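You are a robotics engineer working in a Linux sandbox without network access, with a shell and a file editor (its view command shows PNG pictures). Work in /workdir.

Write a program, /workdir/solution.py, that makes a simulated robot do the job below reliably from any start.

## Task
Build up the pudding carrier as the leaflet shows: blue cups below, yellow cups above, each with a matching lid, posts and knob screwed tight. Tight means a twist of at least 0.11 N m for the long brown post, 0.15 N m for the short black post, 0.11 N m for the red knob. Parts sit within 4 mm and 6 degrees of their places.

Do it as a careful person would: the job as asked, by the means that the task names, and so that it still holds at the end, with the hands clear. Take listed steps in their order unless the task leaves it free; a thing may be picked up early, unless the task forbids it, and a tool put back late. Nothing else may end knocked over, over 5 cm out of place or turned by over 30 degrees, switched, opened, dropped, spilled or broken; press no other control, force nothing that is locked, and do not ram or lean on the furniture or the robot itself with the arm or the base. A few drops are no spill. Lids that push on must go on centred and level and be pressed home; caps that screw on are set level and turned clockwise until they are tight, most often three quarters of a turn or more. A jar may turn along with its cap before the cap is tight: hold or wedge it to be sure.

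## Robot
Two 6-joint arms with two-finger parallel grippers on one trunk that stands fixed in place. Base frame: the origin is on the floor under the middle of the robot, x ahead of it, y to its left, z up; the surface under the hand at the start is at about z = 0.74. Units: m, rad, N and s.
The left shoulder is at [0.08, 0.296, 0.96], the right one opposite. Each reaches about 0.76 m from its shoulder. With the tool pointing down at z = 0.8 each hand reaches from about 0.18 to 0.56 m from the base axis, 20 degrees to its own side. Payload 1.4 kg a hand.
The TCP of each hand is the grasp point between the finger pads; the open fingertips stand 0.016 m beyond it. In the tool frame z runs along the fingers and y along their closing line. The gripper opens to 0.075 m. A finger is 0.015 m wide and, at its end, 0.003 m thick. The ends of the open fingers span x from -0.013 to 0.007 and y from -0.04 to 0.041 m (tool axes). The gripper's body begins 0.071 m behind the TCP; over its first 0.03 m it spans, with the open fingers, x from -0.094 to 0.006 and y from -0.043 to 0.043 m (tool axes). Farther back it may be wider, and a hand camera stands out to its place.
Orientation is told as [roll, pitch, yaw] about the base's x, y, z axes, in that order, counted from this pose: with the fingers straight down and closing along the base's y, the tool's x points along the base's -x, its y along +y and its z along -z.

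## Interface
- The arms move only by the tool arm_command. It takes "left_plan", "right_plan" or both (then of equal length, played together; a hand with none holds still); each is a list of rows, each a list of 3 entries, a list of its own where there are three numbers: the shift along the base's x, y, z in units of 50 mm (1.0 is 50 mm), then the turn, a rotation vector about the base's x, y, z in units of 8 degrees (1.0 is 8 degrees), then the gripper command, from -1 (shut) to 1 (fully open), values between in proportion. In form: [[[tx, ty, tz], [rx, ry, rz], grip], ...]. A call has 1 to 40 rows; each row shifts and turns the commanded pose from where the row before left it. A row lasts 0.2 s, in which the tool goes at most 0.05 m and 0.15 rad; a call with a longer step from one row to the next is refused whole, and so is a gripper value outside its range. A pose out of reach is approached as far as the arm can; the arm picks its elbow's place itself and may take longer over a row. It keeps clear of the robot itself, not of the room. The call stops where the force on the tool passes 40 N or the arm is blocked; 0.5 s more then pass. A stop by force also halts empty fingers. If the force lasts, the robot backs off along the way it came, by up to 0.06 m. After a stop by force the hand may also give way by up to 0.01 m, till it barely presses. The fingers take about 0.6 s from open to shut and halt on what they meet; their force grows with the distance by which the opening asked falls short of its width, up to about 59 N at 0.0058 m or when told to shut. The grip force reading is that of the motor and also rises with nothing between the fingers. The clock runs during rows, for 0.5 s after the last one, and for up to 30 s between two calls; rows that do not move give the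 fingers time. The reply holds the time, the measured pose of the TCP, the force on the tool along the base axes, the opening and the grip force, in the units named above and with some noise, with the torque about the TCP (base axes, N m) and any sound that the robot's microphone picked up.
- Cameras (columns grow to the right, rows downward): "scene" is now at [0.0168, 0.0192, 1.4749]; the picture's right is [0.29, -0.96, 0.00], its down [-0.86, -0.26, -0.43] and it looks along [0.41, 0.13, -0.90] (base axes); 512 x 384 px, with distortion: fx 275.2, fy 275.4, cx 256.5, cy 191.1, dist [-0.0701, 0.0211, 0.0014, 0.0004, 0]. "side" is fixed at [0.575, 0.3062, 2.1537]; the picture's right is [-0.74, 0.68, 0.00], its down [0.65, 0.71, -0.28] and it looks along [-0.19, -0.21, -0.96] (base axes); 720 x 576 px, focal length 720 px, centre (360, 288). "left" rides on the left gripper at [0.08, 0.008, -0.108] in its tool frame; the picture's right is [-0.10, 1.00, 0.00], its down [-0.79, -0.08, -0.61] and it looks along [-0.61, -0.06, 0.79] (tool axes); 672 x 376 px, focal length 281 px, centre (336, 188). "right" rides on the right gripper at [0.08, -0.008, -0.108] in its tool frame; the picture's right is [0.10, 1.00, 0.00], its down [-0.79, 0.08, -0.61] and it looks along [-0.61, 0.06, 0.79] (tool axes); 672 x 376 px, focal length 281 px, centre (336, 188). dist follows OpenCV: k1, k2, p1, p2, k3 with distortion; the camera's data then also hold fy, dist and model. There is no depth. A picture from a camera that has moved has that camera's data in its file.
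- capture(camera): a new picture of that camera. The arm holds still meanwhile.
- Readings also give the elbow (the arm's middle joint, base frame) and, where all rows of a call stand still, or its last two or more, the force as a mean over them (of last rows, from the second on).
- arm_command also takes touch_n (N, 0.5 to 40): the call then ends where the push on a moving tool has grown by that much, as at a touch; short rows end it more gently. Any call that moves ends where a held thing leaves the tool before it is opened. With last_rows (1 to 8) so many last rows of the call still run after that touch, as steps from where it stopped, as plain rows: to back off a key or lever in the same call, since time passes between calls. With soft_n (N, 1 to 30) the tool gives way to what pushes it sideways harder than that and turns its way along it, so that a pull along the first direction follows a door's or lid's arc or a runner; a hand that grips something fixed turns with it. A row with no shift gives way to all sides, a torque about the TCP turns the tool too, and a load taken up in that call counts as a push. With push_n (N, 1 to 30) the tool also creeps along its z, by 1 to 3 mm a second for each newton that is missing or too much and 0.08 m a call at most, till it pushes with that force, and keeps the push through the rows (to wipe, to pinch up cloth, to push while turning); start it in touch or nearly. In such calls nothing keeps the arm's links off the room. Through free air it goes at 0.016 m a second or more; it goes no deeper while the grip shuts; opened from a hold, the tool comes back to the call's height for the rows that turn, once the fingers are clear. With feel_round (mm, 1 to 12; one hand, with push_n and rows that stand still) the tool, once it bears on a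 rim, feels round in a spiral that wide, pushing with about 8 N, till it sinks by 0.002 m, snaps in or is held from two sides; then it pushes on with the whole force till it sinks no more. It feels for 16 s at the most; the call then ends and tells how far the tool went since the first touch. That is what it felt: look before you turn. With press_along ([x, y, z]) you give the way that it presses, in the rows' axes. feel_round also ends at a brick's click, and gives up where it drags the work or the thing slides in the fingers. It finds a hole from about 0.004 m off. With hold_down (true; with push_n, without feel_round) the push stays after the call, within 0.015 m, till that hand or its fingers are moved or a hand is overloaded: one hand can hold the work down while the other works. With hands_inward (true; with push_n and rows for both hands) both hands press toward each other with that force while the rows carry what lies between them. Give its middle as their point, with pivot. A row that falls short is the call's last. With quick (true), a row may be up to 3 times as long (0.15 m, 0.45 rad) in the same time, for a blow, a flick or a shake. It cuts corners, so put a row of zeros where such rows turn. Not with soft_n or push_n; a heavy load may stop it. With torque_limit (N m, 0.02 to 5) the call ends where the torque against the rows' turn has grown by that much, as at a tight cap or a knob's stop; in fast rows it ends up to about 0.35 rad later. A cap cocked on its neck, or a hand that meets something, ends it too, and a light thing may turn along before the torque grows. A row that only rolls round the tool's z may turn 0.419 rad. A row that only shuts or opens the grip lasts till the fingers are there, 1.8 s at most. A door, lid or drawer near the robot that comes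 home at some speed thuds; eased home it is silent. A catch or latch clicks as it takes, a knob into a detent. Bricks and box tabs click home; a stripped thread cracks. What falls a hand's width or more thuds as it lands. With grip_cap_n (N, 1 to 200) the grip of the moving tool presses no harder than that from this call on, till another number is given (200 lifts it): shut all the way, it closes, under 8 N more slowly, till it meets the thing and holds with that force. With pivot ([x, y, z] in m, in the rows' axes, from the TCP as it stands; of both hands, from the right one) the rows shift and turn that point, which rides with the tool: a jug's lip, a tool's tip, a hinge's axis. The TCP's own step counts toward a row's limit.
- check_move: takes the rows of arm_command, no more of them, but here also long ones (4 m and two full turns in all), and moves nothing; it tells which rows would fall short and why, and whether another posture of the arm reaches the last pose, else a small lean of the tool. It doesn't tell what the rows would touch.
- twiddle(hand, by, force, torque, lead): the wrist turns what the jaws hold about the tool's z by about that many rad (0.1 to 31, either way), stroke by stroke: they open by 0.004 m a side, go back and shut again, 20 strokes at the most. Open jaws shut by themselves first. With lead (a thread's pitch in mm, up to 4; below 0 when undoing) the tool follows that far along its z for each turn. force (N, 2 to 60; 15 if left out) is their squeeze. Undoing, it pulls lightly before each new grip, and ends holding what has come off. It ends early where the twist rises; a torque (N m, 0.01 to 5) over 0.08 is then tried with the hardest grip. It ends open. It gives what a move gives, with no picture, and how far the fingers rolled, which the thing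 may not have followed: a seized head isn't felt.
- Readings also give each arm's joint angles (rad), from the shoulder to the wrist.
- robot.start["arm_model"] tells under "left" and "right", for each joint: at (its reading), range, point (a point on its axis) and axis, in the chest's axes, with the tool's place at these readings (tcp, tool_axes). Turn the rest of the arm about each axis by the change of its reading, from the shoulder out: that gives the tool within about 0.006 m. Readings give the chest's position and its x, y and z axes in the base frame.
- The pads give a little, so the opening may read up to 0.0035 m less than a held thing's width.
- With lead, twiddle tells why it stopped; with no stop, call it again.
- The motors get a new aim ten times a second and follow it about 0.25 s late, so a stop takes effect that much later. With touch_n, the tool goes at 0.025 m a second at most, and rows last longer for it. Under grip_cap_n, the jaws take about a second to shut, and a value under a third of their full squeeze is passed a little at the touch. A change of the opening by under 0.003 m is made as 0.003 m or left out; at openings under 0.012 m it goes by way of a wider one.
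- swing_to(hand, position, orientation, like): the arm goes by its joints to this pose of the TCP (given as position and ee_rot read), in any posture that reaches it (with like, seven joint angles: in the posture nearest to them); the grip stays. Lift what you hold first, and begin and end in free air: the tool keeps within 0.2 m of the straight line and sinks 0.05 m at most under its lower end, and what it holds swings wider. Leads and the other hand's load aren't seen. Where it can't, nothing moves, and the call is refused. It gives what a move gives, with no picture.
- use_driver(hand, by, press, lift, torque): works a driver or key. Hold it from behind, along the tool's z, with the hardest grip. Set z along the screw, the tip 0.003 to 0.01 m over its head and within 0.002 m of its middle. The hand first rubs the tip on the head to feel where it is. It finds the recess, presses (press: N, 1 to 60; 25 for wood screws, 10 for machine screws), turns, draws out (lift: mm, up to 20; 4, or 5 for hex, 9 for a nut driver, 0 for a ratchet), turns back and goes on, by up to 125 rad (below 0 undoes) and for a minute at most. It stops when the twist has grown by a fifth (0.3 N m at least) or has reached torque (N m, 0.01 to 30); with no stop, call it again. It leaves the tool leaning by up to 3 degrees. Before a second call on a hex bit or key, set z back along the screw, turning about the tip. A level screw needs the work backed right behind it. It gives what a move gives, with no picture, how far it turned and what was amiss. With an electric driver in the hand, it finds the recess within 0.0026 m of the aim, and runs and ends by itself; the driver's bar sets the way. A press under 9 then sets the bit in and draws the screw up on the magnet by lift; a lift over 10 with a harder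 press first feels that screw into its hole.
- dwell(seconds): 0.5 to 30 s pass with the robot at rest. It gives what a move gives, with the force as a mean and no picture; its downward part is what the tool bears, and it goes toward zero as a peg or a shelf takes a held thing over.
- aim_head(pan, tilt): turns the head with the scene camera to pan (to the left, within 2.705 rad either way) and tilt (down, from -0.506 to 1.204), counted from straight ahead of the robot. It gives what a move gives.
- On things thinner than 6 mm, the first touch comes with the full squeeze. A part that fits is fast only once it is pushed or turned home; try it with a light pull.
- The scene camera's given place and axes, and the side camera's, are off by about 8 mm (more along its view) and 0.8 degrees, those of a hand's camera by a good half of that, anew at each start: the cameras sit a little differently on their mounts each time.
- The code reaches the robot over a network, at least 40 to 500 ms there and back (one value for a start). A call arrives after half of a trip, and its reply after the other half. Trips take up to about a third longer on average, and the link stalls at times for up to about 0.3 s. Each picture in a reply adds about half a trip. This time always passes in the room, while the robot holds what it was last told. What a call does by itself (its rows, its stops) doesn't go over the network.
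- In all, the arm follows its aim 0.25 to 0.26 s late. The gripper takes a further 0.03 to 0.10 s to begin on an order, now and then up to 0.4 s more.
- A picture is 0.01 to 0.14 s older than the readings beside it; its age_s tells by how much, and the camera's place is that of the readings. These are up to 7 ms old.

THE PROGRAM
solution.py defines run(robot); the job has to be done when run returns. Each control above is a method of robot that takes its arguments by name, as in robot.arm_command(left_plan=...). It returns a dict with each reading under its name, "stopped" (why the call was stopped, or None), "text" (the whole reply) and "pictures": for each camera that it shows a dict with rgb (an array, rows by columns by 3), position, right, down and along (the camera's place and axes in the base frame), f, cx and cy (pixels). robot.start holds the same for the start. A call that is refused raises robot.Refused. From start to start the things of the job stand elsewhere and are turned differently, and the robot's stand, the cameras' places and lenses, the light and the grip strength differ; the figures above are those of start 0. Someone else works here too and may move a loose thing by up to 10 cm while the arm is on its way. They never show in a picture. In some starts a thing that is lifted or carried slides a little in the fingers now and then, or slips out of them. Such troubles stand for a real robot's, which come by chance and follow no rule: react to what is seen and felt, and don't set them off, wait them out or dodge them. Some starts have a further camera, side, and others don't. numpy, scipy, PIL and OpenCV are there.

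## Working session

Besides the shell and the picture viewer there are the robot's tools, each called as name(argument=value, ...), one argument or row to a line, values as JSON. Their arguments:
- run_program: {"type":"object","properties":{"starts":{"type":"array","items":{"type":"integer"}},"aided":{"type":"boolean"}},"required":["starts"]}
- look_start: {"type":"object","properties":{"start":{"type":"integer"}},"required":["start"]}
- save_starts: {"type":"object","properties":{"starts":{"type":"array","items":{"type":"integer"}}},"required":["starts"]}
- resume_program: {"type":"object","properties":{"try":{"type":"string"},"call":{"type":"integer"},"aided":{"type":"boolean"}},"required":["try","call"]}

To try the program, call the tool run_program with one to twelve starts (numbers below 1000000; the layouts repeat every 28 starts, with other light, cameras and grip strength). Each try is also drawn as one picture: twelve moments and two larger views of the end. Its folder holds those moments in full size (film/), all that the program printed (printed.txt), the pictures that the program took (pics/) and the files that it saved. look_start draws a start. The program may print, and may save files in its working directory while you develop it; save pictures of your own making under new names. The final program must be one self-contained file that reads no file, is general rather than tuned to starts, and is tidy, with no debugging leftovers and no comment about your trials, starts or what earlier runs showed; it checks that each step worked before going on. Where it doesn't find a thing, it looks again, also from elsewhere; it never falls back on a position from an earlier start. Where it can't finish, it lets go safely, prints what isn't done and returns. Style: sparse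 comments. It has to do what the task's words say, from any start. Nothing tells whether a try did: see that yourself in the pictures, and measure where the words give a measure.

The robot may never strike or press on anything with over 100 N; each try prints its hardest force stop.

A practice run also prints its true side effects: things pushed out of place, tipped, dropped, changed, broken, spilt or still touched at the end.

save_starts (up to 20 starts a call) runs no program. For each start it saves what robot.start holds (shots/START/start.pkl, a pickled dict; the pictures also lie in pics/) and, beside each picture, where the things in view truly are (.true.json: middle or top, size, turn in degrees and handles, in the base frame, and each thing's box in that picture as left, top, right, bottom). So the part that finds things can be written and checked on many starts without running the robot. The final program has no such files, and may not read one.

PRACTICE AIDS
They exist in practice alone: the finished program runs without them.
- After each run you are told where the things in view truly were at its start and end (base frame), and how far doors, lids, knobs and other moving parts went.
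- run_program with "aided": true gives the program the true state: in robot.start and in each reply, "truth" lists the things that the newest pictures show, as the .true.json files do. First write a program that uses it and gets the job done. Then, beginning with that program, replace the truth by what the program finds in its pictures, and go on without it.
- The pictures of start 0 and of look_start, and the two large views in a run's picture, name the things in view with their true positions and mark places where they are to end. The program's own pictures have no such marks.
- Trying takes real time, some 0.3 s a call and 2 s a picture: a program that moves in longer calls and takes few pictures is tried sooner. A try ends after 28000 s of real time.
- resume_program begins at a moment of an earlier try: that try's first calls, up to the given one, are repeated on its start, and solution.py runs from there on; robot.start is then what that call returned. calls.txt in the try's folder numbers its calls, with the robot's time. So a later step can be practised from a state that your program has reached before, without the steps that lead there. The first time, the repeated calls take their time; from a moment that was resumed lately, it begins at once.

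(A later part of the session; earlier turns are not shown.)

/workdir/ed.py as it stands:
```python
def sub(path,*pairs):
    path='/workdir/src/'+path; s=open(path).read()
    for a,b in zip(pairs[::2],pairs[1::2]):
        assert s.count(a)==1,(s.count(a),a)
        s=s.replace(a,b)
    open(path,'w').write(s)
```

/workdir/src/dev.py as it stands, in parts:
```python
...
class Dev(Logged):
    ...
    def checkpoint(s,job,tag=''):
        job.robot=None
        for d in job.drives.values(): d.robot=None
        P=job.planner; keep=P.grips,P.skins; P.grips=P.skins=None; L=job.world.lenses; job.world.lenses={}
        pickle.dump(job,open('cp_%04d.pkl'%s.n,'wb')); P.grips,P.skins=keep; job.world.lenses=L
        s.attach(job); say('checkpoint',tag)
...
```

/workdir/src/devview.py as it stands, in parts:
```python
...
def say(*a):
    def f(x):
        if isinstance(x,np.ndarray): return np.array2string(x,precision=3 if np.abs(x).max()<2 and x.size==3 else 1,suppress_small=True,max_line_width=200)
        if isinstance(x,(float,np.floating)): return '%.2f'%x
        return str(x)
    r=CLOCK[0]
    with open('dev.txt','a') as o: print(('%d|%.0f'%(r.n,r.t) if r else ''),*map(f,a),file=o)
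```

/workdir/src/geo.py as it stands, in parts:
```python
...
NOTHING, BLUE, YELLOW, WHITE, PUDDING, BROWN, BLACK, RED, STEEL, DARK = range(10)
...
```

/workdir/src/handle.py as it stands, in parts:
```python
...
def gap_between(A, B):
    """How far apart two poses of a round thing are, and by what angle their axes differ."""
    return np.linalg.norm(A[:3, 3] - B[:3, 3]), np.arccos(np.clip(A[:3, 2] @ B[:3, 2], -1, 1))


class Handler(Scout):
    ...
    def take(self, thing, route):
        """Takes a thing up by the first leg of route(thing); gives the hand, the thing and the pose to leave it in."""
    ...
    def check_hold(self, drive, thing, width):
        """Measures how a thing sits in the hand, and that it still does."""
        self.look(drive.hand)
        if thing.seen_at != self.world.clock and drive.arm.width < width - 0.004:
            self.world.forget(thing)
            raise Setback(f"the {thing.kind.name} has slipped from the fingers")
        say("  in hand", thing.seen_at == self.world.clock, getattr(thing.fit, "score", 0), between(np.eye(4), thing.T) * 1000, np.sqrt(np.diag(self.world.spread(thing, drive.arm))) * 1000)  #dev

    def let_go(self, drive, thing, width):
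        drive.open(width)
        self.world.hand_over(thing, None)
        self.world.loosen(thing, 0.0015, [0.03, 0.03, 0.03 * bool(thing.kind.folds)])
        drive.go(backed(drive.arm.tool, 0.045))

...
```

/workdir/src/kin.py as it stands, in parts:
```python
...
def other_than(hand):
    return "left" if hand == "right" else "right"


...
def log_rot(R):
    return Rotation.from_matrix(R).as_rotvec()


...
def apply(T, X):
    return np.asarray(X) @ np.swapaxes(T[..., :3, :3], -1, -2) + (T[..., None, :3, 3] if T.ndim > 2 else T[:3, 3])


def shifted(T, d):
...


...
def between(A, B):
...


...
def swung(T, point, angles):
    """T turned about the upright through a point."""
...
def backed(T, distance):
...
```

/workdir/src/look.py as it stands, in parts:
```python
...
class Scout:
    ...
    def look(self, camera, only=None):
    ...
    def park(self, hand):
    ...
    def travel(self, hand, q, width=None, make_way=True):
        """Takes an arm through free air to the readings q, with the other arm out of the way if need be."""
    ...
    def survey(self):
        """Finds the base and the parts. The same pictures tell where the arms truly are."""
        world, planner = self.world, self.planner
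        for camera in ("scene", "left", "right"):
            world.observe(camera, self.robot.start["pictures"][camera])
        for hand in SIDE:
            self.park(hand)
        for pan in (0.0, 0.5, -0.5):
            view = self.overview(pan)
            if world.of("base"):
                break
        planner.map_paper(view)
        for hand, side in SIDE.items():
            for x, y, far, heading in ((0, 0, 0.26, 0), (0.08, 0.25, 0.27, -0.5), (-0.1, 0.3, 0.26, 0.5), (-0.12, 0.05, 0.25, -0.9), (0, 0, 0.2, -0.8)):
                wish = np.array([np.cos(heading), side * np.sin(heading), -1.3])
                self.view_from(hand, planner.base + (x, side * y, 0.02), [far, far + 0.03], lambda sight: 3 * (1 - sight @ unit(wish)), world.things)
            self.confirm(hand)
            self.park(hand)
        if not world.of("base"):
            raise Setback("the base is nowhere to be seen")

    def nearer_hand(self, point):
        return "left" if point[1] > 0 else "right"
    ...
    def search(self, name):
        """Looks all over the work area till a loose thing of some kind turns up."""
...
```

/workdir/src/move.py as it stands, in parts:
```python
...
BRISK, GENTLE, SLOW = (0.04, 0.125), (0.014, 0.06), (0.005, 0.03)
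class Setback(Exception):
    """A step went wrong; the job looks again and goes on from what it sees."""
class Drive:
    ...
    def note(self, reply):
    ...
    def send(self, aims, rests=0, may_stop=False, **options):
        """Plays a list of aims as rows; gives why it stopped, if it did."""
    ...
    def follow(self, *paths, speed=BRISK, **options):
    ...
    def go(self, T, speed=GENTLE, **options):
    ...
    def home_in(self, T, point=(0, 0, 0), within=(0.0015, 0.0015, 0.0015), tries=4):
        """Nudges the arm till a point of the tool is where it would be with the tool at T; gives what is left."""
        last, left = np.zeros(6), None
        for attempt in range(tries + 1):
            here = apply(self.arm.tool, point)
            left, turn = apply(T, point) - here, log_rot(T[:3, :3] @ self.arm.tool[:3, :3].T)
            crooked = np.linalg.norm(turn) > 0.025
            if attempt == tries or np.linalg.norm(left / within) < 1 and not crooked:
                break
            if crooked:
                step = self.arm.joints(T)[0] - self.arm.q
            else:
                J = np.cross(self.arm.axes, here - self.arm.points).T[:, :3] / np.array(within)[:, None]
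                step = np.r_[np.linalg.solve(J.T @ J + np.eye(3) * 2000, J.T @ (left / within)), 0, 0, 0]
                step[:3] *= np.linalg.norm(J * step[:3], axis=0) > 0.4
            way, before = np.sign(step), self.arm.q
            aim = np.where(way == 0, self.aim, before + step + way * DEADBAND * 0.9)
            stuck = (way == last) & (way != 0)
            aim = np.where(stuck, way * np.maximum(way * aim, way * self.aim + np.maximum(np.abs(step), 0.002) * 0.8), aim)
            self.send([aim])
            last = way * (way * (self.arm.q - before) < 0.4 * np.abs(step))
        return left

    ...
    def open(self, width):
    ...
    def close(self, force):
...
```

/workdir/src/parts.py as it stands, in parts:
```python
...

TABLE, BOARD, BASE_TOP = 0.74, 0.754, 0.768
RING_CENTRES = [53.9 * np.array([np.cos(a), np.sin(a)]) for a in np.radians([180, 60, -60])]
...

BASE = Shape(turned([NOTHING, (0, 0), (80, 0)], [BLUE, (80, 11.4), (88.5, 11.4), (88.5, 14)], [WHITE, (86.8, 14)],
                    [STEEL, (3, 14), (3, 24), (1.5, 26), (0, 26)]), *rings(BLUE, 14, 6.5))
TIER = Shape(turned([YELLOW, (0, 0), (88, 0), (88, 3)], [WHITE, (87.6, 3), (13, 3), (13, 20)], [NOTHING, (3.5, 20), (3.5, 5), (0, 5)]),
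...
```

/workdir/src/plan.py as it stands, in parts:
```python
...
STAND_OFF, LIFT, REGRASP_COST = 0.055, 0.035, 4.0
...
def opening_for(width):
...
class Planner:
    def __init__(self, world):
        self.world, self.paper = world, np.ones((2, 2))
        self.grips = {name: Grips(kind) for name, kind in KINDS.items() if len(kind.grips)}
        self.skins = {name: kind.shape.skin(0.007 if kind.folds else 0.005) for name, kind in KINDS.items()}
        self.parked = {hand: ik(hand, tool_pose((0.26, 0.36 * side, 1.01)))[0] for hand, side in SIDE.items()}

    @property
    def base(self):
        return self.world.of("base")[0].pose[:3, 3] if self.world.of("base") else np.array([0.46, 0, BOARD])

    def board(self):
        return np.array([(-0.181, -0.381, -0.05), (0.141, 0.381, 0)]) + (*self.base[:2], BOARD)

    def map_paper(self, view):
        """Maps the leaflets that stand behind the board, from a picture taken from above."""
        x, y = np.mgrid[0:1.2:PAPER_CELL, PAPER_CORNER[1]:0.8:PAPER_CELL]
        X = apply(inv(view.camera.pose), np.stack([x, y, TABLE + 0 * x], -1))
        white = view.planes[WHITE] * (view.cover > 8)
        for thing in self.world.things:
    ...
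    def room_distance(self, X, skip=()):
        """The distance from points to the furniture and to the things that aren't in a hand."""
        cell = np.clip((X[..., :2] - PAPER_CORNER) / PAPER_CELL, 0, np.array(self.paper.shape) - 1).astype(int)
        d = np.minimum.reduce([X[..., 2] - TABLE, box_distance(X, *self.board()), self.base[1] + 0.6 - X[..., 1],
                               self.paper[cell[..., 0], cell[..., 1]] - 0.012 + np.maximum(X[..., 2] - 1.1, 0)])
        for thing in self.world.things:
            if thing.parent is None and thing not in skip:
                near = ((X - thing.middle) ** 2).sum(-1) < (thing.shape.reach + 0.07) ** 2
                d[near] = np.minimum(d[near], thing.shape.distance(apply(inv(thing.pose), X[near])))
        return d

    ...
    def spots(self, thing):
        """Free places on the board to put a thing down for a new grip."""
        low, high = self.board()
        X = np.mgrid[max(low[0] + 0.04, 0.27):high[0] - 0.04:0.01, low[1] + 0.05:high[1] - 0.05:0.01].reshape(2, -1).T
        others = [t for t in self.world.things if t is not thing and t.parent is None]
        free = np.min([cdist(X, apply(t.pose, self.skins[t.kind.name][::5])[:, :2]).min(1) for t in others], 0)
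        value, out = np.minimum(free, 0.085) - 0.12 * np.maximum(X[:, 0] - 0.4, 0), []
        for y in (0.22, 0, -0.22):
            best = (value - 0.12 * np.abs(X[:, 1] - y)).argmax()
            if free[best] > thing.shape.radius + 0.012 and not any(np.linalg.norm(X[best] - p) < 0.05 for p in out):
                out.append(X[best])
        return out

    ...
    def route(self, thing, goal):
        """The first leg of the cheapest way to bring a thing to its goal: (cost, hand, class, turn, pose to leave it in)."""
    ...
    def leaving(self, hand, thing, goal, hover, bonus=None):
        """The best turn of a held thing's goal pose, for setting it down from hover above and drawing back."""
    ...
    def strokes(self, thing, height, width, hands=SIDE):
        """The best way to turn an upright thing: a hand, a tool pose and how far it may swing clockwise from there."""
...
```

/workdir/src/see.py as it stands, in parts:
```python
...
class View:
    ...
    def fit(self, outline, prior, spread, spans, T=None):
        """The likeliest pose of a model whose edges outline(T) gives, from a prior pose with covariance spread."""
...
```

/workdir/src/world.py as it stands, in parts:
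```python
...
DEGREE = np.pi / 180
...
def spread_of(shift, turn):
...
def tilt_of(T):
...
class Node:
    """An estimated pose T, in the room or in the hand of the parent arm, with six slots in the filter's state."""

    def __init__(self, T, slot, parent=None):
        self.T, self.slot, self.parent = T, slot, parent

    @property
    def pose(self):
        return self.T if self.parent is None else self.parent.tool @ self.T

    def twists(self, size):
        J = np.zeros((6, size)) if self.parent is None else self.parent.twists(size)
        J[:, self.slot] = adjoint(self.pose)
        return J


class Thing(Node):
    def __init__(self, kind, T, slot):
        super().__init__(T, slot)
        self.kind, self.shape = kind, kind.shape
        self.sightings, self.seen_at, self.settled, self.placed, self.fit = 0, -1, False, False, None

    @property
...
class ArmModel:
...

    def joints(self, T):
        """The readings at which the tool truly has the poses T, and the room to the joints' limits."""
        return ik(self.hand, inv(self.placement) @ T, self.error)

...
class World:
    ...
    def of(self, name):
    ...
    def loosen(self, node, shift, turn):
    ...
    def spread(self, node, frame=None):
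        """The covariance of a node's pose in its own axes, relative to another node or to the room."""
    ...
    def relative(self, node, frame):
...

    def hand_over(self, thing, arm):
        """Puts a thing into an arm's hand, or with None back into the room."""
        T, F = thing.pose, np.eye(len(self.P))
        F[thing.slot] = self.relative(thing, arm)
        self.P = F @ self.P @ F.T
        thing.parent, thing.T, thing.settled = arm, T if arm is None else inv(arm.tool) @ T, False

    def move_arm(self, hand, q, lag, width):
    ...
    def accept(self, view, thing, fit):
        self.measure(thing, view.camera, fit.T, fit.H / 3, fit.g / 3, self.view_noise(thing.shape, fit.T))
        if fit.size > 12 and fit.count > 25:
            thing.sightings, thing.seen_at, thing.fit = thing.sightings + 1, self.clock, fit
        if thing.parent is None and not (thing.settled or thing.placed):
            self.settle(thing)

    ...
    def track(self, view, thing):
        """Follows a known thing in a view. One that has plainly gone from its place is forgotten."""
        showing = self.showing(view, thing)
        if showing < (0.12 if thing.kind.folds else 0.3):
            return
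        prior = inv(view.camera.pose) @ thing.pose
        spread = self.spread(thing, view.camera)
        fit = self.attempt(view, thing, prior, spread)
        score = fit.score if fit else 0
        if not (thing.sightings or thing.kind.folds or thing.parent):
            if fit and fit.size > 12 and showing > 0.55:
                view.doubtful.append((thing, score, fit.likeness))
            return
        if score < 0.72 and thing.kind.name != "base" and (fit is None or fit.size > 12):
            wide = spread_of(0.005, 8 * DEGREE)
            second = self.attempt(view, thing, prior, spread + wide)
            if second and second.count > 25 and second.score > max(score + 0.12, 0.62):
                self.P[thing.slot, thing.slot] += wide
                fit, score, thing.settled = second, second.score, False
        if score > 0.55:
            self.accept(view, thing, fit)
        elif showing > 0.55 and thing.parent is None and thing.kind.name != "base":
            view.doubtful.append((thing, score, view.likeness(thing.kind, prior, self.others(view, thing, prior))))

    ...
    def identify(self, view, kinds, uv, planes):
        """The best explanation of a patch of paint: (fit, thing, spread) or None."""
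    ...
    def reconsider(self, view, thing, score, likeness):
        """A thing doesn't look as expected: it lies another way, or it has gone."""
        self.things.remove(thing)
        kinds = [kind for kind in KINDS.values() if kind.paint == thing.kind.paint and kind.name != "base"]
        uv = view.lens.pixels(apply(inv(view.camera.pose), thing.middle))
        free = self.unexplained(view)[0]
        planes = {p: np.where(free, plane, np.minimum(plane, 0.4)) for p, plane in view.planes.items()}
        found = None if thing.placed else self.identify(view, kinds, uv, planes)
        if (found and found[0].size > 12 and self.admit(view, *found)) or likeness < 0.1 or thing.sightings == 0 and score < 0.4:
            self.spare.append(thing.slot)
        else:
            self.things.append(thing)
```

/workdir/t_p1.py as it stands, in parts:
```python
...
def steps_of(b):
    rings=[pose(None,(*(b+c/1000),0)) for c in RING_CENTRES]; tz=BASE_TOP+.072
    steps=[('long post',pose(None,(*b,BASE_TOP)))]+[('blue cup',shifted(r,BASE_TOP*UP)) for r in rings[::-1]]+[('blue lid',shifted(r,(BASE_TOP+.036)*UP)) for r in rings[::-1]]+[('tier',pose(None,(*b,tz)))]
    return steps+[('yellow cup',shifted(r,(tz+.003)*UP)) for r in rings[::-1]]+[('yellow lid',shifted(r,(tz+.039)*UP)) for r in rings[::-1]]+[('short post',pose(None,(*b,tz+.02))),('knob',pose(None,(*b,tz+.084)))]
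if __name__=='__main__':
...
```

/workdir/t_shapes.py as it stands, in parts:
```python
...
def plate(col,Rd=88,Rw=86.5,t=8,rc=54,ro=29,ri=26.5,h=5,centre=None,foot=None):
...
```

```bash
cd /workdir; cut -c1-200 runs/013_start0/dev.txt | sed 's/  */ /g; s/ {}//'
```

```text
145|272 a0 Tz 80 F [-3.3 1.8 -0.1] lag [ 5. 4.1 -8.5] w 24.0 17.20
146|273 a1 Tz 20 F [-3.8 2.3 0.3] lag [ 2.6 1.5 -5.4] w 24.0 17.30
147|274 a2 Tz 70 F [-5.7 3.6 0.6] lag [ 6.9 -2.6 -6.2] w 24.0 17.20
148|276 a3 Tz 60 F [-4.1 2.8 -0.2] lag [ 6.6 -6.9 -8.6] w 24.0 17.10
149|277 a4 Tz 90 F [2.4 1. 1.5] lag [ 4.8 -6.6 -7.6] w 24.0 17.00
150|278 a5 Tz 190 F [ 5.2 -2.4 -0.7] lag [ 5.9 -5.4 -11.9] w 24.0 16.40
151|280 a6 Tz 200 F [ 3.6 -3.2 -0.5] lag [ 6.8 -4.8 -17.7] w 24.1 17.40
152|281 a7 Tz 260 F [ 1.4 -1. 1.5] lag [ 7. -4. -11.5] w 24.0 16.50
153|283 a8 Tz 110 F [ 1.3 -0.5 0.2] lag [12.5 -1.8 -0.6] w 24.1 17.70
154|284 a9 Tz 240 F [ 3.8 -3.1 0.4] lag [ 13.7 0.4 -12.3] w 24.1 17.80
155|284 base [387.3 93.8] yaw -7.30 True post [ 0.6 3.4 -1.3]
158|291 base [387.8 93.2] yaw -6.96 True post [ 0.491 0.371 -1.679]
163|296 cap 15 Tz 140 F [-2.6 2.6 -0.9] lag [ 4.4 -1.2 -14.2] w 24.0 12.70
164|296 base [387.2 92.8] yaw -7.27 True post [ 0.608 0.426 -1.864]
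165|298 cap 15 Tz 250 F [-5.2 4.3 1.5] lag [ 7.8 0.7 -13.6] w 24.1 12.60
166|298 base [387.2 93.1] yaw -7.33 True post [ 0.676 0.279 -1.954]
167|299 cap 15 Tz 190 F [-3.1 2.9 0.4] lag [ 6.2 -3.2 -10.3] w 24.1 13.50
168|299 base [387.1 92.6] yaw -7.31 True post [ 0.8 0.3 -2.1]
169|300 cap 15 Tz 120 F [-2.6 3.1 -0.7] lag [14.2 -2.2 -8.4] w 24.1 12.80
170|300 base [387.3 92.9] yaw -7.28 True post [ 0.9 0.3 -2.2]
173|303 base [387.7 92.9] yaw -7.02 True post [ 0.6 0.7 -2.1]
177|308 cap 25 Tz 200 F [-5.3 2.5 0. ] lag [ 5.9 -1.9 -12. ] w 23.8 20.30
178|308 base [387.1 92.7] yaw -7.33 True post [ 0.8 0.5 -2.2]
179|309 cap 25 Tz 350 F [0.2 2.5 1. ] lag [ 8.6 1.2 -17.5] w 23.8 23.10
180|309 base [388.3 93.7] yaw -8.57 True post [ 0.8 0.3 -2.3]
181|310 cap 25 Tz 240 F [-5.3 4.2 -1.5] lag [ 7.3 -1.5 -10.3] w 23.8 23.20
182|310 base [389.9 94.2] yaw -14.02 True post [ 1. 0.3 -2.3]
183|312 cap 25 Tz 330 F [-2.3 2.9 0. ] lag [ 17.1 -4.6 -13.6] w 23.8 23.70
184|312 base [391. 93.7] yaw -19.34 True post [ 1. 0.3 -2.3]
187|315 base [391.8 93.5] yaw -19.06 True post [ 0.8 0.8 -2.3]
191|319 cap 32 Tz 260 F [-4.3 2.2 0.1] lag [ 5.7 5.8 -12.8] w 23.8 28.50
192|319 base [392.2 94.8] yaw -23.33 True post [ 0.9 0.6 -2.3]
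193|320 cap 32 Tz 180 F [-0.6 2.3 -0.5] lag [ 8. 3. -0.6] w 23.8 27.70
194|320 base [394.9 96.6] yaw -30.02 True post [ 0.9 0.5 -2.3]
195|322 cap 32 Tz 310 F [-2.8 3. 0.2] lag [ 18.5 1.5 -13.8] w 23.8 28.60
196|322 base [395.8 95.9] yaw -34.33 True post [ 1. 0.4 -2.4]
197|323 cap 32 Tz 280 F [-3.3 4. 0. ] lag [16.9 -6.6 -8.7] w 23.8 28.10
198|323 base [397.4 94.7] yaw -39.35 True post [ 1.1 0.2 -2.4]
201|326 base [398.6 94.4] yaw -39.09 True post [ 0.9 0.7 -2.4]
206|331 cap 45 Tz 290 F [-4. 1.2 -0.1] lag [ 5. 7.6 -14. ] w 23.6 40.70
207|331 base [399.8 95.9] yaw -44.33 True post [ 0.9 0.6 -2.5]
208|333 cap 45 Tz 310 F [-3.3 4.1 0.3] lag [ 4.3 2.6 -11.3] w 23.6 40.50
209|333 base [402.5 96.2] yaw -50.77 True post [ 1. 0.4 -2.5]
210|334 cap 45 Tz 320 F [-3. 4.1 -0.4] lag [ 10.1 -0.9 -11.5] w 23.6 41.00
211|334 base [403.3 95.1] yaw -56.84 True post [ 1.2 0.4 -2.5]
212|335 cap 45 Tz 280 F [-2.9 3.5 -0.4] lag [ 12.7 -3.2 -13.1] w 23.7 41.00
213|335 base [402.4 93.7] yaw -62.96 True post [ 1.3 0.3 -2.5]
```

```bash
cd /workdir
python3 - <<'E'
from ed import sub
sub('parts.py','TABLE, BOARD, BASE_TOP = 0.74, 0.754, 0.768','TABLE, BOARD = 0.74, 0.754',
'''[BLUE, (80, 11.4), (88.5, 11.4), (88.5, 14)], [WHITE, (86.8, 14)],
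                    [STEEL, (3, 14), (3, 24), (1.5, 26), (0, 26)]), *rings(BLUE, 14, 6.5))''','''[BLUE, (80, 10.4), (88.5, 10.4), (88.5, 13)], [WHITE, (86.8, 13)],
                    [STEEL, (3, 13), (3, 23), (1.5, 25), (0, 25)]), *rings(BLUE, 13, 6.5))''')
sub('world.py','''"""An estimated pose T, in the room or in the hand of the parent arm, with six slots in the filter's state."""''',
'''"""An estimated pose T, in the room or riding on a parent, with six slots in the filter's state."""''',
'self.parent.tool @ self.T','self.parent.pose @ self.T',
'''        self.sightings, self.seen_at, self.settled, self.placed, self.fit = 0, -1, False, False, None
''','''        self.sightings, self.seen_at, self.settled, self.fit = 0, -1, False, None

    @property
    def placed(self):
        return isinstance(self.parent, Thing)

    @property
    def held(self):
        return isinstance(self.parent, ArmModel)
''',
'''    def joints(self, T):''','''    @property
    def pose(self):
        return self.tool

    def joints(self, T):''',
'''    def hand_over(self, thing, arm):
        """Puts a thing into an arm's hand, or with None back into the room."""
        T, F = thing.pose, np.eye(len(self.P))
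        F[thing.slot] = self.relative(thing, arm)
        self.P = F @ self.P @ F.T
        thing.parent, thing.T, thing.settled = arm, T if arm is None else inv(arm.tool) @ T, False
''','''    def hand_over(self, thing, parent):
        """Lets a thing ride on an arm or on another thing, or with None stand in the room."""
        T, F = thing.pose, np.eye(len(self.P))
        F[thing.slot] = self.relative(thing, parent)
        self.P = F @ self.P @ F.T
        thing.parent, thing.T, thing.settled = parent, T if parent is None else inv(parent.pose) @ T, False
''',
'if thing.parent is None and not (thing.settled or thing.placed):','if thing.parent is None and not (thing.settled or thing.kind.name == "base"):',
'found = None if thing.placed else self.identify(view, kinds, uv, planes)','found = self.identify(view, kinds, uv, planes)',
'''        if score < 0.72 and thing.kind.name != "base" and (fit is None or fit.size > 12):
            wide = spread_of(0.005, 8 * DEGREE)
''','''        if score < 0.72 and (fit is None or fit.size > 12):
            wide = spread_of([0.005, 0.005, 0], [0, 0, 8 * DEGREE]) if thing.kind.name == "base" else spread_of(0.005, 8 * DEGREE)
''')
sub('plan.py','''            if thing.parent is None and thing not in skip:''','''            if not thing.held and thing not in skip:''',
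'if t is not thing and t.parent is None]','if t is not thing and not t.held]',
'''        self.world, self.paper = world, np.ones((2, 2))
''','''        self.world, self.paper, self.home = world, np.ones((2, 2)), None
''',
'''    def base(self):
        return self.world''','''    def base(self):
        """Where the base stood at first."""
        if self.home is not None:
            return self.home
        return self.world''')
sub('look.py','''            raise Setback("the base is nowhere to be seen")
''','''            raise Setback("the base is nowhere to be seen")
        planner.home = planner.base
''')
s=open('/workdir/src/handle.py').read()
i=s.index('    def let_go(')
s=s[:i]+'''    def let_go(self, drive, thing, width, parent=None):
        drive.open(width)
        self.world.hand_over(thing, parent)
        self.world.loosen(thing, 0.0012, [0.025, 0.025, 0.025 * bool(thing.kind.folds)])
        drive.go(backed(drive.arm.tool, 0.045))

    def hover(self, hand, thing, site, height):
        """Brings a held thing over the pose site(); gives a function for the tool's pose with the thing some height over it."""
        drive, width = self.drives[hand], self.world.arms[hand].width
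        goal = self.planner.leaving(hand, thing, site(), height)
        if goal is None:
            raise Setback(f"the {thing.kind.name} can't be set down as it is held")
        turn = inv(site()) @ goal

        def tool(height):
            return shifted(site() @ turn, height * UP) @ inv(thing.T)

        self.travel(hand, drive.arm.joints(tool(height))[0])
        self.check_hold(drive, thing, width)
        return tool

    def set_down(self, hand, thing, site, rim=0.0, parent=None):
        """Lowers a held thing to the pose site(), past a rim of some height, and lets go."""
        drive, width = self.drives[hand], self.world.arms[hand].width
        tool = self.hover(hand, thing, site, rim + 0.022)
        within = (0.001, 0.001, 0.0012) if parent else (0.005, 0.005, 0.0012)
        for _ in range(3):
            drive.go(tool(rim + 0.005))
            self.check_hold(drive, thing, width)
            if rim:
                drive.home_in(tool(rim + 0.004), thing.T[:3, 3], (0.002, 0.002, 0.003), 3)
            drive.go(tool(0.0005), SLOW)
            left = drive.home_in(tool(0.0005), thing.T[:3, 3], within, 5)
            say("  down", left * 1000)  #dev
            if left[2] > -0.003:
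                self.let_go(drive, thing, opening_for(width), parent)
                return
        raise Setback(f"the {thing.kind.name} doesn't go down into its place")
'''
open('/workdir/src/handle.py','w').write(s)
sub('move.py','''            self.send([aim])
''','''            self.send([aim])
            self.robot.note("nudge", step=step, got=self.arm.q - before, lead=aim - self.arm.q, stuck=stuck, left=left, q=before)  #dev
''')
E
cat > src/screw.py <<'E'
from handle import *

TURNING, TIGHTENING = (0.03, 0.11), (0.008, 0.025)


class Fitter(Handler):
    """Slides parts over studs and screws them tight."""

    @property
    def base(self):
        return self.world.of("base")[0]

    def jostled(self, shift, turn):
        """The base isn't fixed: whatever touches the carrier may move it."""
        self.world.loosen(self.base, [shift, shift, 0], [0, 0, turn])

    def slide_on(self, hand, thing, site, tip, rest, parent):
        """Lowers a held thing over a stud whose tip is that high over the pose site(), to the height rest, and lets go."""
        drive, width = self.drives[hand], self.world.arms[hand].width
        tool = self.hover(hand, thing, site, tip + 0.018)
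        for _ in range(6):
            drive.go(tool(tip + 0.005))
            self.check_hold(drive, thing, width)
            left = drive.home_in(tool(tip + 0.003), thing.T[:3, 3], (0.0009, 0.0009, 0.0025), 6)
            say("  over", left * 1000, np.sqrt(np.diag(self.world.spread(thing, parent))) * 1000)  #dev
            drive.go(tool(rest - 0.004), SLOW)
            self.jostled(0.001, 0.005)
            short = (thing.pose - site())[:3, 3]
            say("  slid", short * 1000)  #dev
            if short[2] < rest + 0.003:
                self.let_go(drive, thing, opening_for(width), parent)
                return
        raise Setback(f"the {thing.kind.name} doesn't go over its stud")

    def screw(self, thing, site, twist, force):
        """Turns a thing down its stud stroke by stroke, till it stands a twist with the fingers' force."""
        world, (height, width) = self.world, thing.kind.grips[0]
        way = self.planner.strokes(thing, height, width)
        if not way:
            raise Setback(f"there is no room to turn the {thing.kind.name}")
        hand, first, span = way
        say("screw", thing.kind.name, hand, span / DEGREE, 180 - tilt_of(first) / DEGREE)  #dev
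        drive, arm, opening = self.drives[hand], world.arms[hand], width + 0.014
        first = shifted(first, -thing.pose[:3, 3])

        def swing(start, end, speed, drift=0.0, **options):
            T = shifted(swung(first, (0, 0, 0), -np.linspace(start, end, 30)), thing.pose[:3, 3] + np.linspace(0, 1, 30)[:, None] * drift)
            return drive.follow(arm.joints(T)[0], speed=speed, **options)

        def angle():
            return -log_rot(arm.tool[:3, :3] @ first[:3, :3].T)[2] if span < 3 else 0

        self.park(other_than(hand))
        self.travel(hand, arm.joints(backed(shifted(first, thing.pose[:3, 3]), STAND_OFF))[0], opening)
        self.look(hand)
        drive.go(shifted(first, thing.pose[:3, 3]))
        turned, proofs = 0.0, 0
        for _ in range(45):
            self.look(hand, [t for t in world.things if t.placed or t is self.base])
            drive.home_in(shifted(first, thing.pose[:3, 3]), within=(0.0015, 0.0015, 0.002), tries=3)
            snug = proofs > 0
            drive.close(force if snug else 0.5 * force)
            homeward = np.clip((self.planner.home - self.base.pose[:3, 3]) * (1, 1, 0), -0.002, 0.002)
            if snug:
                stopped = swing(0, 0.4, TIGHTENING, torque_limit=twist, may_stop=True)
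            else:
                stopped = swing(0, span, TURNING, homeward, torque_limit=0.06, may_stop=True)
            reached = angle()
            turned += reached
            say("  stroke", snug, reached / DEGREE, turned / DEGREE, stopped and stopped[:70], "Tz", drive.reply[hand + "_torque"][2], drive.reply[hand + "_grip_force"], "gap", (thing.pose - site())[:3, 3] * 1000, "base", (self.base.pose[:2, 3] - self.planner.home[:2]) * 1000, np.arctan2(self.base.pose[1, 0], self.base.pose[0, 0]) / DEGREE)  #dev
            proofs = proofs + 1 if stopped and "torque" in stopped else 0
            drive.open(opening)
            self.jostled(0.0015, 0.06 if snug else 0.02)
            world.loosen(thing, [0.0002, 0.0002, 0.0004], [0.003, 0.003, 0])
            self.look(hand, [t for t in world.things if t.placed or t is self.base])
            if proofs == 3:
                drive.go(backed(arm.tool, 0.045))
                return
            swing(reached, 0, BRISK)
        raise Setback(f"the {thing.kind.name} doesn't come tight")
E
cat > src/job.py <<'E'
from screw import *

RINGS = [np.r_[centre, 0] / 1000 for centre in RING_CENTRES]


class Job(Fitter):
    def seat(self, parent, offset):
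        return lambda: parent.pose @ pose(None, offset)

    def bring(self, name, site):
        """Gets a loose thing of some kind into a hand, held so that it can be left at the pose site()."""
        for _ in range(5):
            loose = [t for t in self.world.of(name) if t.parent is None and t.sightings]
            if not loose:
                self.search(name)
                continue
            goal = site()
            routes = [(self.planner.route(t, goal) or (np.inf,))[0] for t in loose]
            hand, thing, leave = self.take(loose[np.argmin(routes)], lambda t: self.planner.route(t, goal))
            if leave is goal:
                return hand, thing
            self.set_down(hand, thing, lambda: leave)
            self.look(hand)
        raise Setback(f"the {name} can't be got into the right grip")

    def check(self, hand, thing, site):
        self.look(hand)
        say("  set", thing.kind.name, thing.seen_at == self.world.clock, thing.fit.score, (thing.pose - site())[:3, 3] * 1000, between(site(), thing.pose)[3:] / DEGREE if thing.kind.folds else gap_between(thing.pose, site())[1] / DEGREE)  #dev

    def put(self, name, parent, offset, rim):
        site = self.seat(parent, offset)
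        hand, thing = self.bring(name, site)
        self.set_down(hand, thing, site, rim, parent)
        self.jostled(0.0005, 0.005)
        self.check(hand, thing, site)
        return thing

    def mount(self, name, parent, offset, tip, rest):
        site = self.seat(parent, offset)
        hand, thing = self.bring(name, site)
        self.slide_on(hand, thing, site, tip, rest, parent)
        self.check(hand, thing, site)
        return thing

    def fill(self, colour, plate, level):
        rings = sorted(RINGS, key=lambda ring: -apply(plate.pose, ring)[0])
        cups = []
        for ring in rings:
            cups.append(self.put(colour + " cup", plate, ring + level * UP, 0.0065))
            self.robot.checkpoint(self)  #dev
        for cup in cups:
            self.put(colour + " lid", cup, 0.036 * UP, 0.006)
            self.robot.checkpoint(self)  #dev

    def fasten(self, name, level, twist, force):
        thing = self.mount(name, self.base, level * UP, 0.012, 0.0037)
        self.robot.checkpoint(self)  #dev
        self.screw(thing, self.seat(self.base, level * UP), twist, force)
        self.robot.checkpoint(self)  #dev

    def build(self):
        self.survey()
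        self.robot.checkpoint(self)  #dev
        self.fasten("long post", 0.013, 0.15, 32)
        self.fill("blue", self.base, 0.013)
        tier = self.mount("tier", self.base, 0.085 * UP, 0.032, 0.0)
        self.robot.checkpoint(self)  #dev
        self.fill("yellow", tier, 0.003)
        self.fasten("short post", 0.105, 0.19, 40)
        self.fasten("knob", 0.169, 0.15, 24)
        for hand in SIDE:
            self.park(hand)
E
cat > solution.py <<'E'
import sys; sys.path.insert(0,'/workdir/src')
from job import *
from dev import *
def run(robot):
    robot=Dev(robot); J=Job(robot)
    try:
        J.build()
    except Exception:
        say(traceback.format_exc())
E
sed -i 's/BASE_TOP/0.767/g' t_p1.py
```

```text
(no output)
```

run_program(
  starts=[0,18],
  aided=true,
)

```text
start 0: the program ran to its end; ended at 476 s after 278 calls; force stops 0; side effects: none; picture: runs/014_start0/film.png
truly, at the start (base frame, m): upper tier middle [0.457, -0.136, 0.764], turned -91.0 degrees; blue pudding cup middle [0.459, 0.25, 0.775], turned -90.0 degrees; blue cup lid middle [0.34, 0.452, 0.767], turned -143.0 degrees; blue pudding cup middle [0.359, 0.337, 0.775], turned -90.0 degrees; blue cup lid middle [0.529, 0.104, 0.763], turned 137.0 degrees; blue pudding cup middle [0.227, 0.008, 0.775], turned 8.0 degrees; blue cup lid middle [0.252, -0.07, 0.767], turned 91.0 degrees; yellow pudding cup middle [0.459, 0.337, 0.775], turned -90.0 degrees; yellow cup lid middle [0.249, 0.265, 0.767], turned -151.0 degrees; yellow pudding cup middle [0.475, 0.437, 0.775], turned 58.0 degrees; yellow cup lid middle [0.23, 0.449, 0.767], turned 139.0 degrees; yellow pudding cup middle [0.35, 0.259, 0.775], turned -56.0 degrees; yellow cup lid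 middle [0.28, -0.268, 0.767], turned 152.0 degrees; long brown post middle [0.236, 0.167, 0.767], turned 9.0 degrees; short black post middle [0.319, -0.168, 0.766], turned 94.0 degrees; red knob middle [0.334, -0.027, 0.767], turned 175.0 degrees
truly, at the end (base frame, m): upper tier middle [0.457, -0.136, 0.764], turned -91.0 degrees; blue pudding cup middle [0.325, 0.103, 0.788], turned 130.0 degrees; blue cup lid middle [0.407, 0.142, 0.816], turned -162.0 degrees; blue pudding cup middle [0.408, 0.142, 0.788], turned -110.0 degrees; blue cup lid middle [0.53, 0.104, 0.762], turned 140.0 degrees; blue pudding cup middle [0.4, 0.049, 0.788], turned -24.0 degrees; blue cup lid middle [0.401, 0.048, 0.816], turned 53.0 degrees; yellow pudding cup middle [0.459, 0.337, 0.775], turned -90.0 degrees; yellow cup lid middle [0.249, 0.265, 0.767], turned -151.0 degrees; yellow pudding cup middle [0.475, 0.437, 0.775], turned 58.0 degrees; yellow cup lid middle [0.23, 0.449, 0.767], turned 139.0 degrees; yellow pudding cup middle [0.35, 0.259, 0.775], turned -56.0 degrees; yellow cup lid middle [0.28, -0.268, 0.767], turned 152.0 degrees; long brown post middle [0.377, 0.098, 0.819], turned -84.0 degrees; short black post middle [0.319, -0.168, 0.766], turned 94.0 degrees; red knob middle [0.334, -0.027, 0.767], turned 175.0 degrees

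start 18: the program ran to its end; ended at 615 s after 392 calls; force stops 0; side effects: carrier post1 is still touched; carrier blue lid0 is still touched; picture: runs/014_start18/film.png
truly, at the start (base frame, m): upper tier middle [0.519, -0.185, 0.764], turned -90.0 degrees; blue pudding cup middle [0.636, 0.125, 0.769], turned 171.0 degrees; blue cup lid middle [0.444, 0.417, 0.767], turned -175.0 degrees; blue pudding cup middle [0.638, 0.388, 0.768], turned -100.0 degrees; blue cup lid middle [0.446, 0.283, 0.767], turned 42.0 degrees; blue pudding cup middle [0.379, -0.114, 0.775], turned 6.0 degrees; blue cup lid middle [0.488, -0.321, 0.767], turned 160.0 degrees; yellow pudding cup middle [0.538, 0.327, 0.775], turned -60.0 degrees; yellow cup lid middle [0.313, 0.276, 0.767], turned 20.0 degrees; yellow pudding cup middle [0.552, 0.448, 0.769], turned -8.0 degrees; yellow cup lid middle [0.357, 0.395, 0.767], turned 95.0 degrees; yellow pudding cup middle [0.459, 0.2, 0.775], turned -90.0 degrees; yellow cup lid middle [0.379, -0.283, 0.767], turned 141.0 degrees; long brown post middle [0.332, 0.119, 0.767], turned 22.0 degrees; short black post middle [0.353, -0.188, 0.766], turned 29.0 degrees; red knob middle [0.339, -0.01, 0.767], turned -90.0 degrees
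truly, at the end (base frame, m): upper tier middle [0.519, -0.185, 0.764], turned -90.0 degrees; blue pudding cup middle [0.425, 0.073, 0.79], turned 158.0 degrees; blue cup lid middle [0.431, 0.073, 0.821], turned 162.0 degrees; blue pudding cup middle [0.487, 0.007, 0.788], turned -64.0 degrees; blue cup lid middle [0.511, 0.097, 0.816], turned 7.0 degrees; blue pudding cup middle [0.512, 0.098, 0.788], turned 116.0 degrees; blue cup lid middle [0.487, 0.006, 0.816], turned -105.0 degrees; yellow pudding cup middle [0.538, 0.327, 0.775], turned -60.0 degrees; yellow cup lid middle [0.313, 0.276, 0.767], turned 20.0 degrees; yellow pudding cup middle [0.552, 0.449, 0.768], turned -9.0 degrees; yellow cup lid middle [0.357, 0.395, 0.767], turned 95.0 degrees; yellow pudding cup middle [0.459, 0.2, 0.775], turned -90.0 degrees; yellow cup lid middle [0.379, -0.283, 0.767], turned 141.0 degrees; long brown post middle [0.474, 0.061, 0.819], turned 115.0 degrees; short black post middle [0.353, -0.188, 0.766], turned 29.0 degrees; red knob middle [0.339, -0.01, 0.767], turned -90.0 degrees
```

```bash
cd /workdir; for s in 0 18; do cut -c1-230 runs/014_start$s/dev.txt | sed 's/  */ /g; s/stopped in row//; s/(left hand)//; s/(right hand)//' | grep -v 'in hand\|\^\^\|File' ; done
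```

```text
34|60 checkpoint 
34|60 take long post right [0.243 0.165 0.766] cost 1.59 slant -60.00 tilt 90.47
41|72 closed 24.00 left [-0.532 0.645 0.312]
53|87 over [2.4 1.8 3.3] [0.6 0.6 0.9 4.2 6.2 2.5]
54|88 slid [-0.2 2.9 2.5]
57|91 set long post True 0.65 [-0.411 1.618 0.774] 0.05
57|91 checkpoint 
57|91 screw long post left 150.00 0.00
66|115 stroke False 149.99 149.99 None Tz 0.05 14.00 gap [0.343 0.712 1.968] base [ 0.7 -0. ] 0.14
73|135 stroke False 149.79 299.78 None Tz -0.01 13.80 gap [0.392 0.614 1.929] base [ 0.5 -0. ] 0.01
82|155 stroke False 149.89 449.67 None Tz 0.02 14.90 gap [0.377 0.536 1.743] base [0.4 0.2] -0.12
91|176 stroke False 149.91 599.58 None Tz 0.07 15.30 gap [0.394 0.499 1.335] base [ 0.3 -1.3] -1.30
97|196 stroke False 149.39 748.97 None Tz 0.05 14.10 gap [0.396 0.477 1.012] base [ 0.3 -1.4] -1.45
106|209 stroke False 12.10 761.07  3 : the torque grew by the amount asked; the Tz -0.03 14.50 gap [0.356 0.434 0.711] base [ 0.7 -1. ] -1.45
114|221 stroke True 21.94 783.01 None Tz 0.04 28.50 gap [0.397 0.446 0.474] base [ 0.5 -1.1] -1.34
122|237 stroke False 133.88 916.89  24 : the torque grew by the amount asked; th Tz -0.06 14.70 gap [0.455 0.423 0.228] base [ 0.5 -1.2] -1.36
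128|252 stroke True 21.98 938.87 None Tz 0.02 28.20 gap [0.422 0.409 0.079] base [ 0.5 -1. ] -1.37
134|267 stroke False 149.50 1088.38 None Tz 0.05 11.40 gap [ 0.47 0.386 -0.165] base [ 0.7 -1. ] -1.43
143|289 stroke False 149.77 1238.15 None Tz 0.06 14.80 gap [ 0.431 0.387 -0.314] base [ 0.7 -0.6] -1.57
152|310 stroke False 149.60 1387.76 None Tz 0.05 14.70 gap [ 0.451 0.384 -0.673] base [-0.2 -1.4] -2.48
160|324 stroke False 42.16 1429.92  9 : the torque grew by the amount asked; the Tz -0.03 13.60 gap [ 0.461 0.363 -1.11 ] base [ 0.2 -1.7] -2.78
167|336 stroke True 13.70 1443.62  13 : the torque grew by the amount asked; th Tz -0.11 28.80 gap [ 0.458 0.334 -1.402] base [ 0.3 -1.7] -2.72
175|344 stroke True 1.68 1445.30  3 : the torque grew by the amount asked; the Tz -0.06 28.90 gap [ 0.479 0.386 -1.524] base [-1. -1.7] -4.86
178|346 checkpoint 
178|346 take blue cup left [0.367 0.334 0.775] cost 0.00 slant 0.00 tilt 0.09
185|357 closed 54.10 left [ 0.688 -0.237 -0.114]
194|368 down [ 0.143 -0.489 0.869]
197|370 set blue cup True 0.88 [-0.707 -0.055 0.053] 0.16
197|370 checkpoint 
197|370 take blue cup left [0.235 0.005 0.774] cost 0.00 slant 0.00 tilt 0.09
203|381 closed 54.10 left [ 0.55 0.751 -0.914]
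213|393 down [ 0.537 -0.308 0.645]
216|395 set blue cup True 0.82 [ 0.258 0.091 -0.019] 0.27
216|395 checkpoint 
216|395 take blue cup left [0.467 0.247 0.775] cost 0.05 slant 0.00 tilt 0.11
222|404 closed 54.40 left [-1.56 0.8 -0.537]
233|419 down [-0.374 -0.676 0.466]
236|422 set blue cup True 0.64 [ 1.495 0.614 -0.511] 0.16
236|422 checkpoint 
236|422 take blue lid left [0.348 0.449 0.767] cost 0.50 slant 0.00 tilt 0.13
244|438 closed 14.90 left [-1.058 1.602 0.277]
254|448 down [-0.035 0.514 0.657]
257|452 set blue lid True 0.88 [-0.2 0.033 -0.327] 0.49
257|452 checkpoint 
257|452 take blue lid left [ 0.258 -0.076 0.767] cost 0.50 slant 0.00 tilt 0.66
264|462 closed 15.00 left [-1.06 0.644 -0.921]
275|472 down [ 0.038 0.025 -0.192]
278|475 set blue lid True 0.89 [ 0.23 -0.868 0.422] 0.56
278|475 checkpoint 
278|475 Traceback (most recent call last):
 J.build()
 self.fill("blue", self.base, 0.013)
 self.put(colour + " lid", cup, 0.036 * UP, 0.006)
 hand, thing = self.bring(name, site)
 hand, thing, leave = self.take(loose[np.argmin(routes)], lambda t: self.planner.route(t, goal))
 raise Setback(f"the {thing.kind.name} can't be gripped where it lies")
move.Setback: the blue lid can't be gripped where it lies

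38|65 checkpoint 
38|65 take long post left [0.338 0.116 0.766] cost 1.26 slant 70.00 tilt 90.21
47|76 closed 24.10 left [-0.542 -1.199 0.68 ]
53|84 over [0.635 0.377 0.48 ] [ 0.9 0.3 0.3 3.3 14.4 2.7]
54|86 slid [-0. -0. 2.6]
57|89 set long post False 0.65 [ 1.6 -1. 4. ] 0.50
57|89 checkpoint 
57|89 screw long post left 150.00 10.00
67|114 stroke False 150.56 150.56 None Tz 0.06 13.40 gap [0.5 0.4 2.5] base [0.3 0.1] -0.29
76|136 stroke False 149.83 300.39 None Tz 0.06 12.50 gap [0.2 0.1 2.6] base [0.7 1.2] -0.23
85|158 stroke False 149.38 449.77 None Tz 0.07 14.00 gap [0.2 0.1 2.3] base [1.3 0.5] -0.28
94|180 stroke False 126.08 575.86  23 : the torque grew by the amount asked; th Tz -0.04 14.40 gap [0.127 0.067 1.981] base [-0.4 5.9] -9.68
100|194 stroke True 22.81 598.67 None Tz 0.05 29.60 gap [0.136 0.083 1.587] base [-1.4 6.4] -9.72
109|212 stroke False 149.45 748.11 None Tz 0.06 13.10 gap [0.24 0.186 1.35 ] base [-2.4 6.5] -9.83
118|233 stroke False 142.99 891.10  25 : the torque grew by the amount asked; th Tz 0.00 13.00 gap [0.169 0.135 1.133] base [-1.8 6.7] -9.71
127|250 stroke True 21.90 913.01 None Tz 0.09 30.70 gap [0.155 0.107 0.764] base [-1.4 7. ] -9.66
135|267 stroke False 149.61 1062.62 None Tz 0.03 13.60 gap [0.221 0.206 0.551] base [-1.9 7.7] -10.02
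144|289 stroke False 149.19 1211.81 None Tz 0.06 12.70 gap [0.161 0.138 0.199] base [-4.8 9.8] -14.07
152|302 stroke False 13.88 1225.69  4 : the torque grew by the amount asked; the Tz -0.04 14.90 gap [ 0.143 0.149 -0.156] base [-5.7 10.1] -14.17
161|313 stroke True 22.37 1248.06 None Tz 0.10 29.80 gap [ 0.25 0.241 -0.33 ] base [-6.7 10. ] -14.27
167|329 stroke False 149.66 1397.73 None Tz 0.05 13.90 gap [ 0.334 0.297 -0.537] base [-5.9 11.2] -14.11
176|344 stroke False 47.75 1445.48  9 : the torque grew by the amount asked; the Tz -0.10 13.40 gap [ 0.265 0.273 -0.89 ] base [-5.3 10.7] -14.27
185|354 stroke True 1.94 1447.41  4 : the torque grew by the amount asked; the Tz -0.04 30.00 gap [ 0.293 0.254 -1.107] base [-6.3 10.6] -14.33
194|364 stroke True 10.31 1457.72  10 : the torque grew by the amount asked; th Tz -0.10 29.60 gap [ 0.354 0.348 -1.183] base [-6.6 10.7] -14.51
197|367 checkpoint 
197|367 take blue cup left [ 0.383 -0.117 0.775] cost 0.09 slant 20.00 tilt 0.00
205|384 closed 54.20 left [ 0.033 -0.512 -0.264]
220|403 down [0.583 1.353 0.72 ]
223|405 set blue cup True 0.71 [ 0.364 -1.029 -0.585] 0.09
223|405 checkpoint 
223|405 take blue cup left [0.642 0.38 0.768] cost 4.48 slant 60.00 tilt 28.24
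229|421 closed 54.60 left [0.634 1.016 0.102]
236|431 down [-0.74 -0.555 0.221]
239|434 take blue cup right [ 0.418 -0.138 0.774] cost 0.16 slant 30.00 tilt 0.43
243|444 take blue cup left [ 0.344 -0.07 0.775] cost 0.09 slant 20.00 tilt 0.11
250|458 closed 53.90 left [ 1.688 -0.759 0.224]
262|470 down [-0.481 0.178 -0.107]
265|473 set blue cup True 0.70 [ 1.792 0.022 -0.992] 0.32
265|473 checkpoint 
265|473 take blue cup left [0.64 0.121 0.768] cost 0.81 slant 60.00 tilt 27.20
275|486 closed 54.60 left [ 2.5 -0.9 3.3]
290|503 down [ 2. -0.8 1.2]
293|505 set blue cup False 0.58 [-0.339 0.361 0.368] 0.42
293|505 checkpoint 
293|505 take blue lid left [0.45 0.28 0.767] cost 0.57 slant 20.00 tilt 0.16
302|521 closed 15.00 left [0.693 0.531 1.314]
314|532 down [ 0.656 -0.289 -0.246]
317|534 set blue lid True 0.92 [-0.689 0.032 0.682] 0.83
317|534 checkpoint 
317|534 take blue lid right [ 0.49 -0.327 0.767] cost 0.57 slant 20.00 tilt 0.35
328|550 closed 14.70 left [ 1.8 -0.9 2.3]
343|565 down [1.5 2.1 0.1]
346|568 set blue lid True 0.84 [-1.5 -2.6 -0.2] 1.18
346|568 checkpoint 
346|568 take blue lid left [0.448 0.414 0.767] cost 0.50 slant 0.00 tilt 0.10
356|582 closed 15.00 left [-1.565 0.085 0.261]
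369|595 down [ 0.7 0.2 -5. ]
380|604 down [-0.3 0.5 -5.5]
391|613 down [-5.2 -4.7 -2.9]
392|614 Traceback (most recent call last):
 J.build()
 self.fill("blue", self.base, 0.013)
 self.put(colour + " lid", cup, 0.036 * UP, 0.006)
 self.set_down(hand, thing, site, rim, parent)
 self.let_go(drive, thing, opening_for(width), parent)
 drive.go(backed(drive.arm.tool, 0.045))
 return self.follow(self.straight(T), speed=speed, **options)
 raise Setback(f"the {self.hand} arm can't reach that far")
move.Setback: the left arm can't reach that far
```

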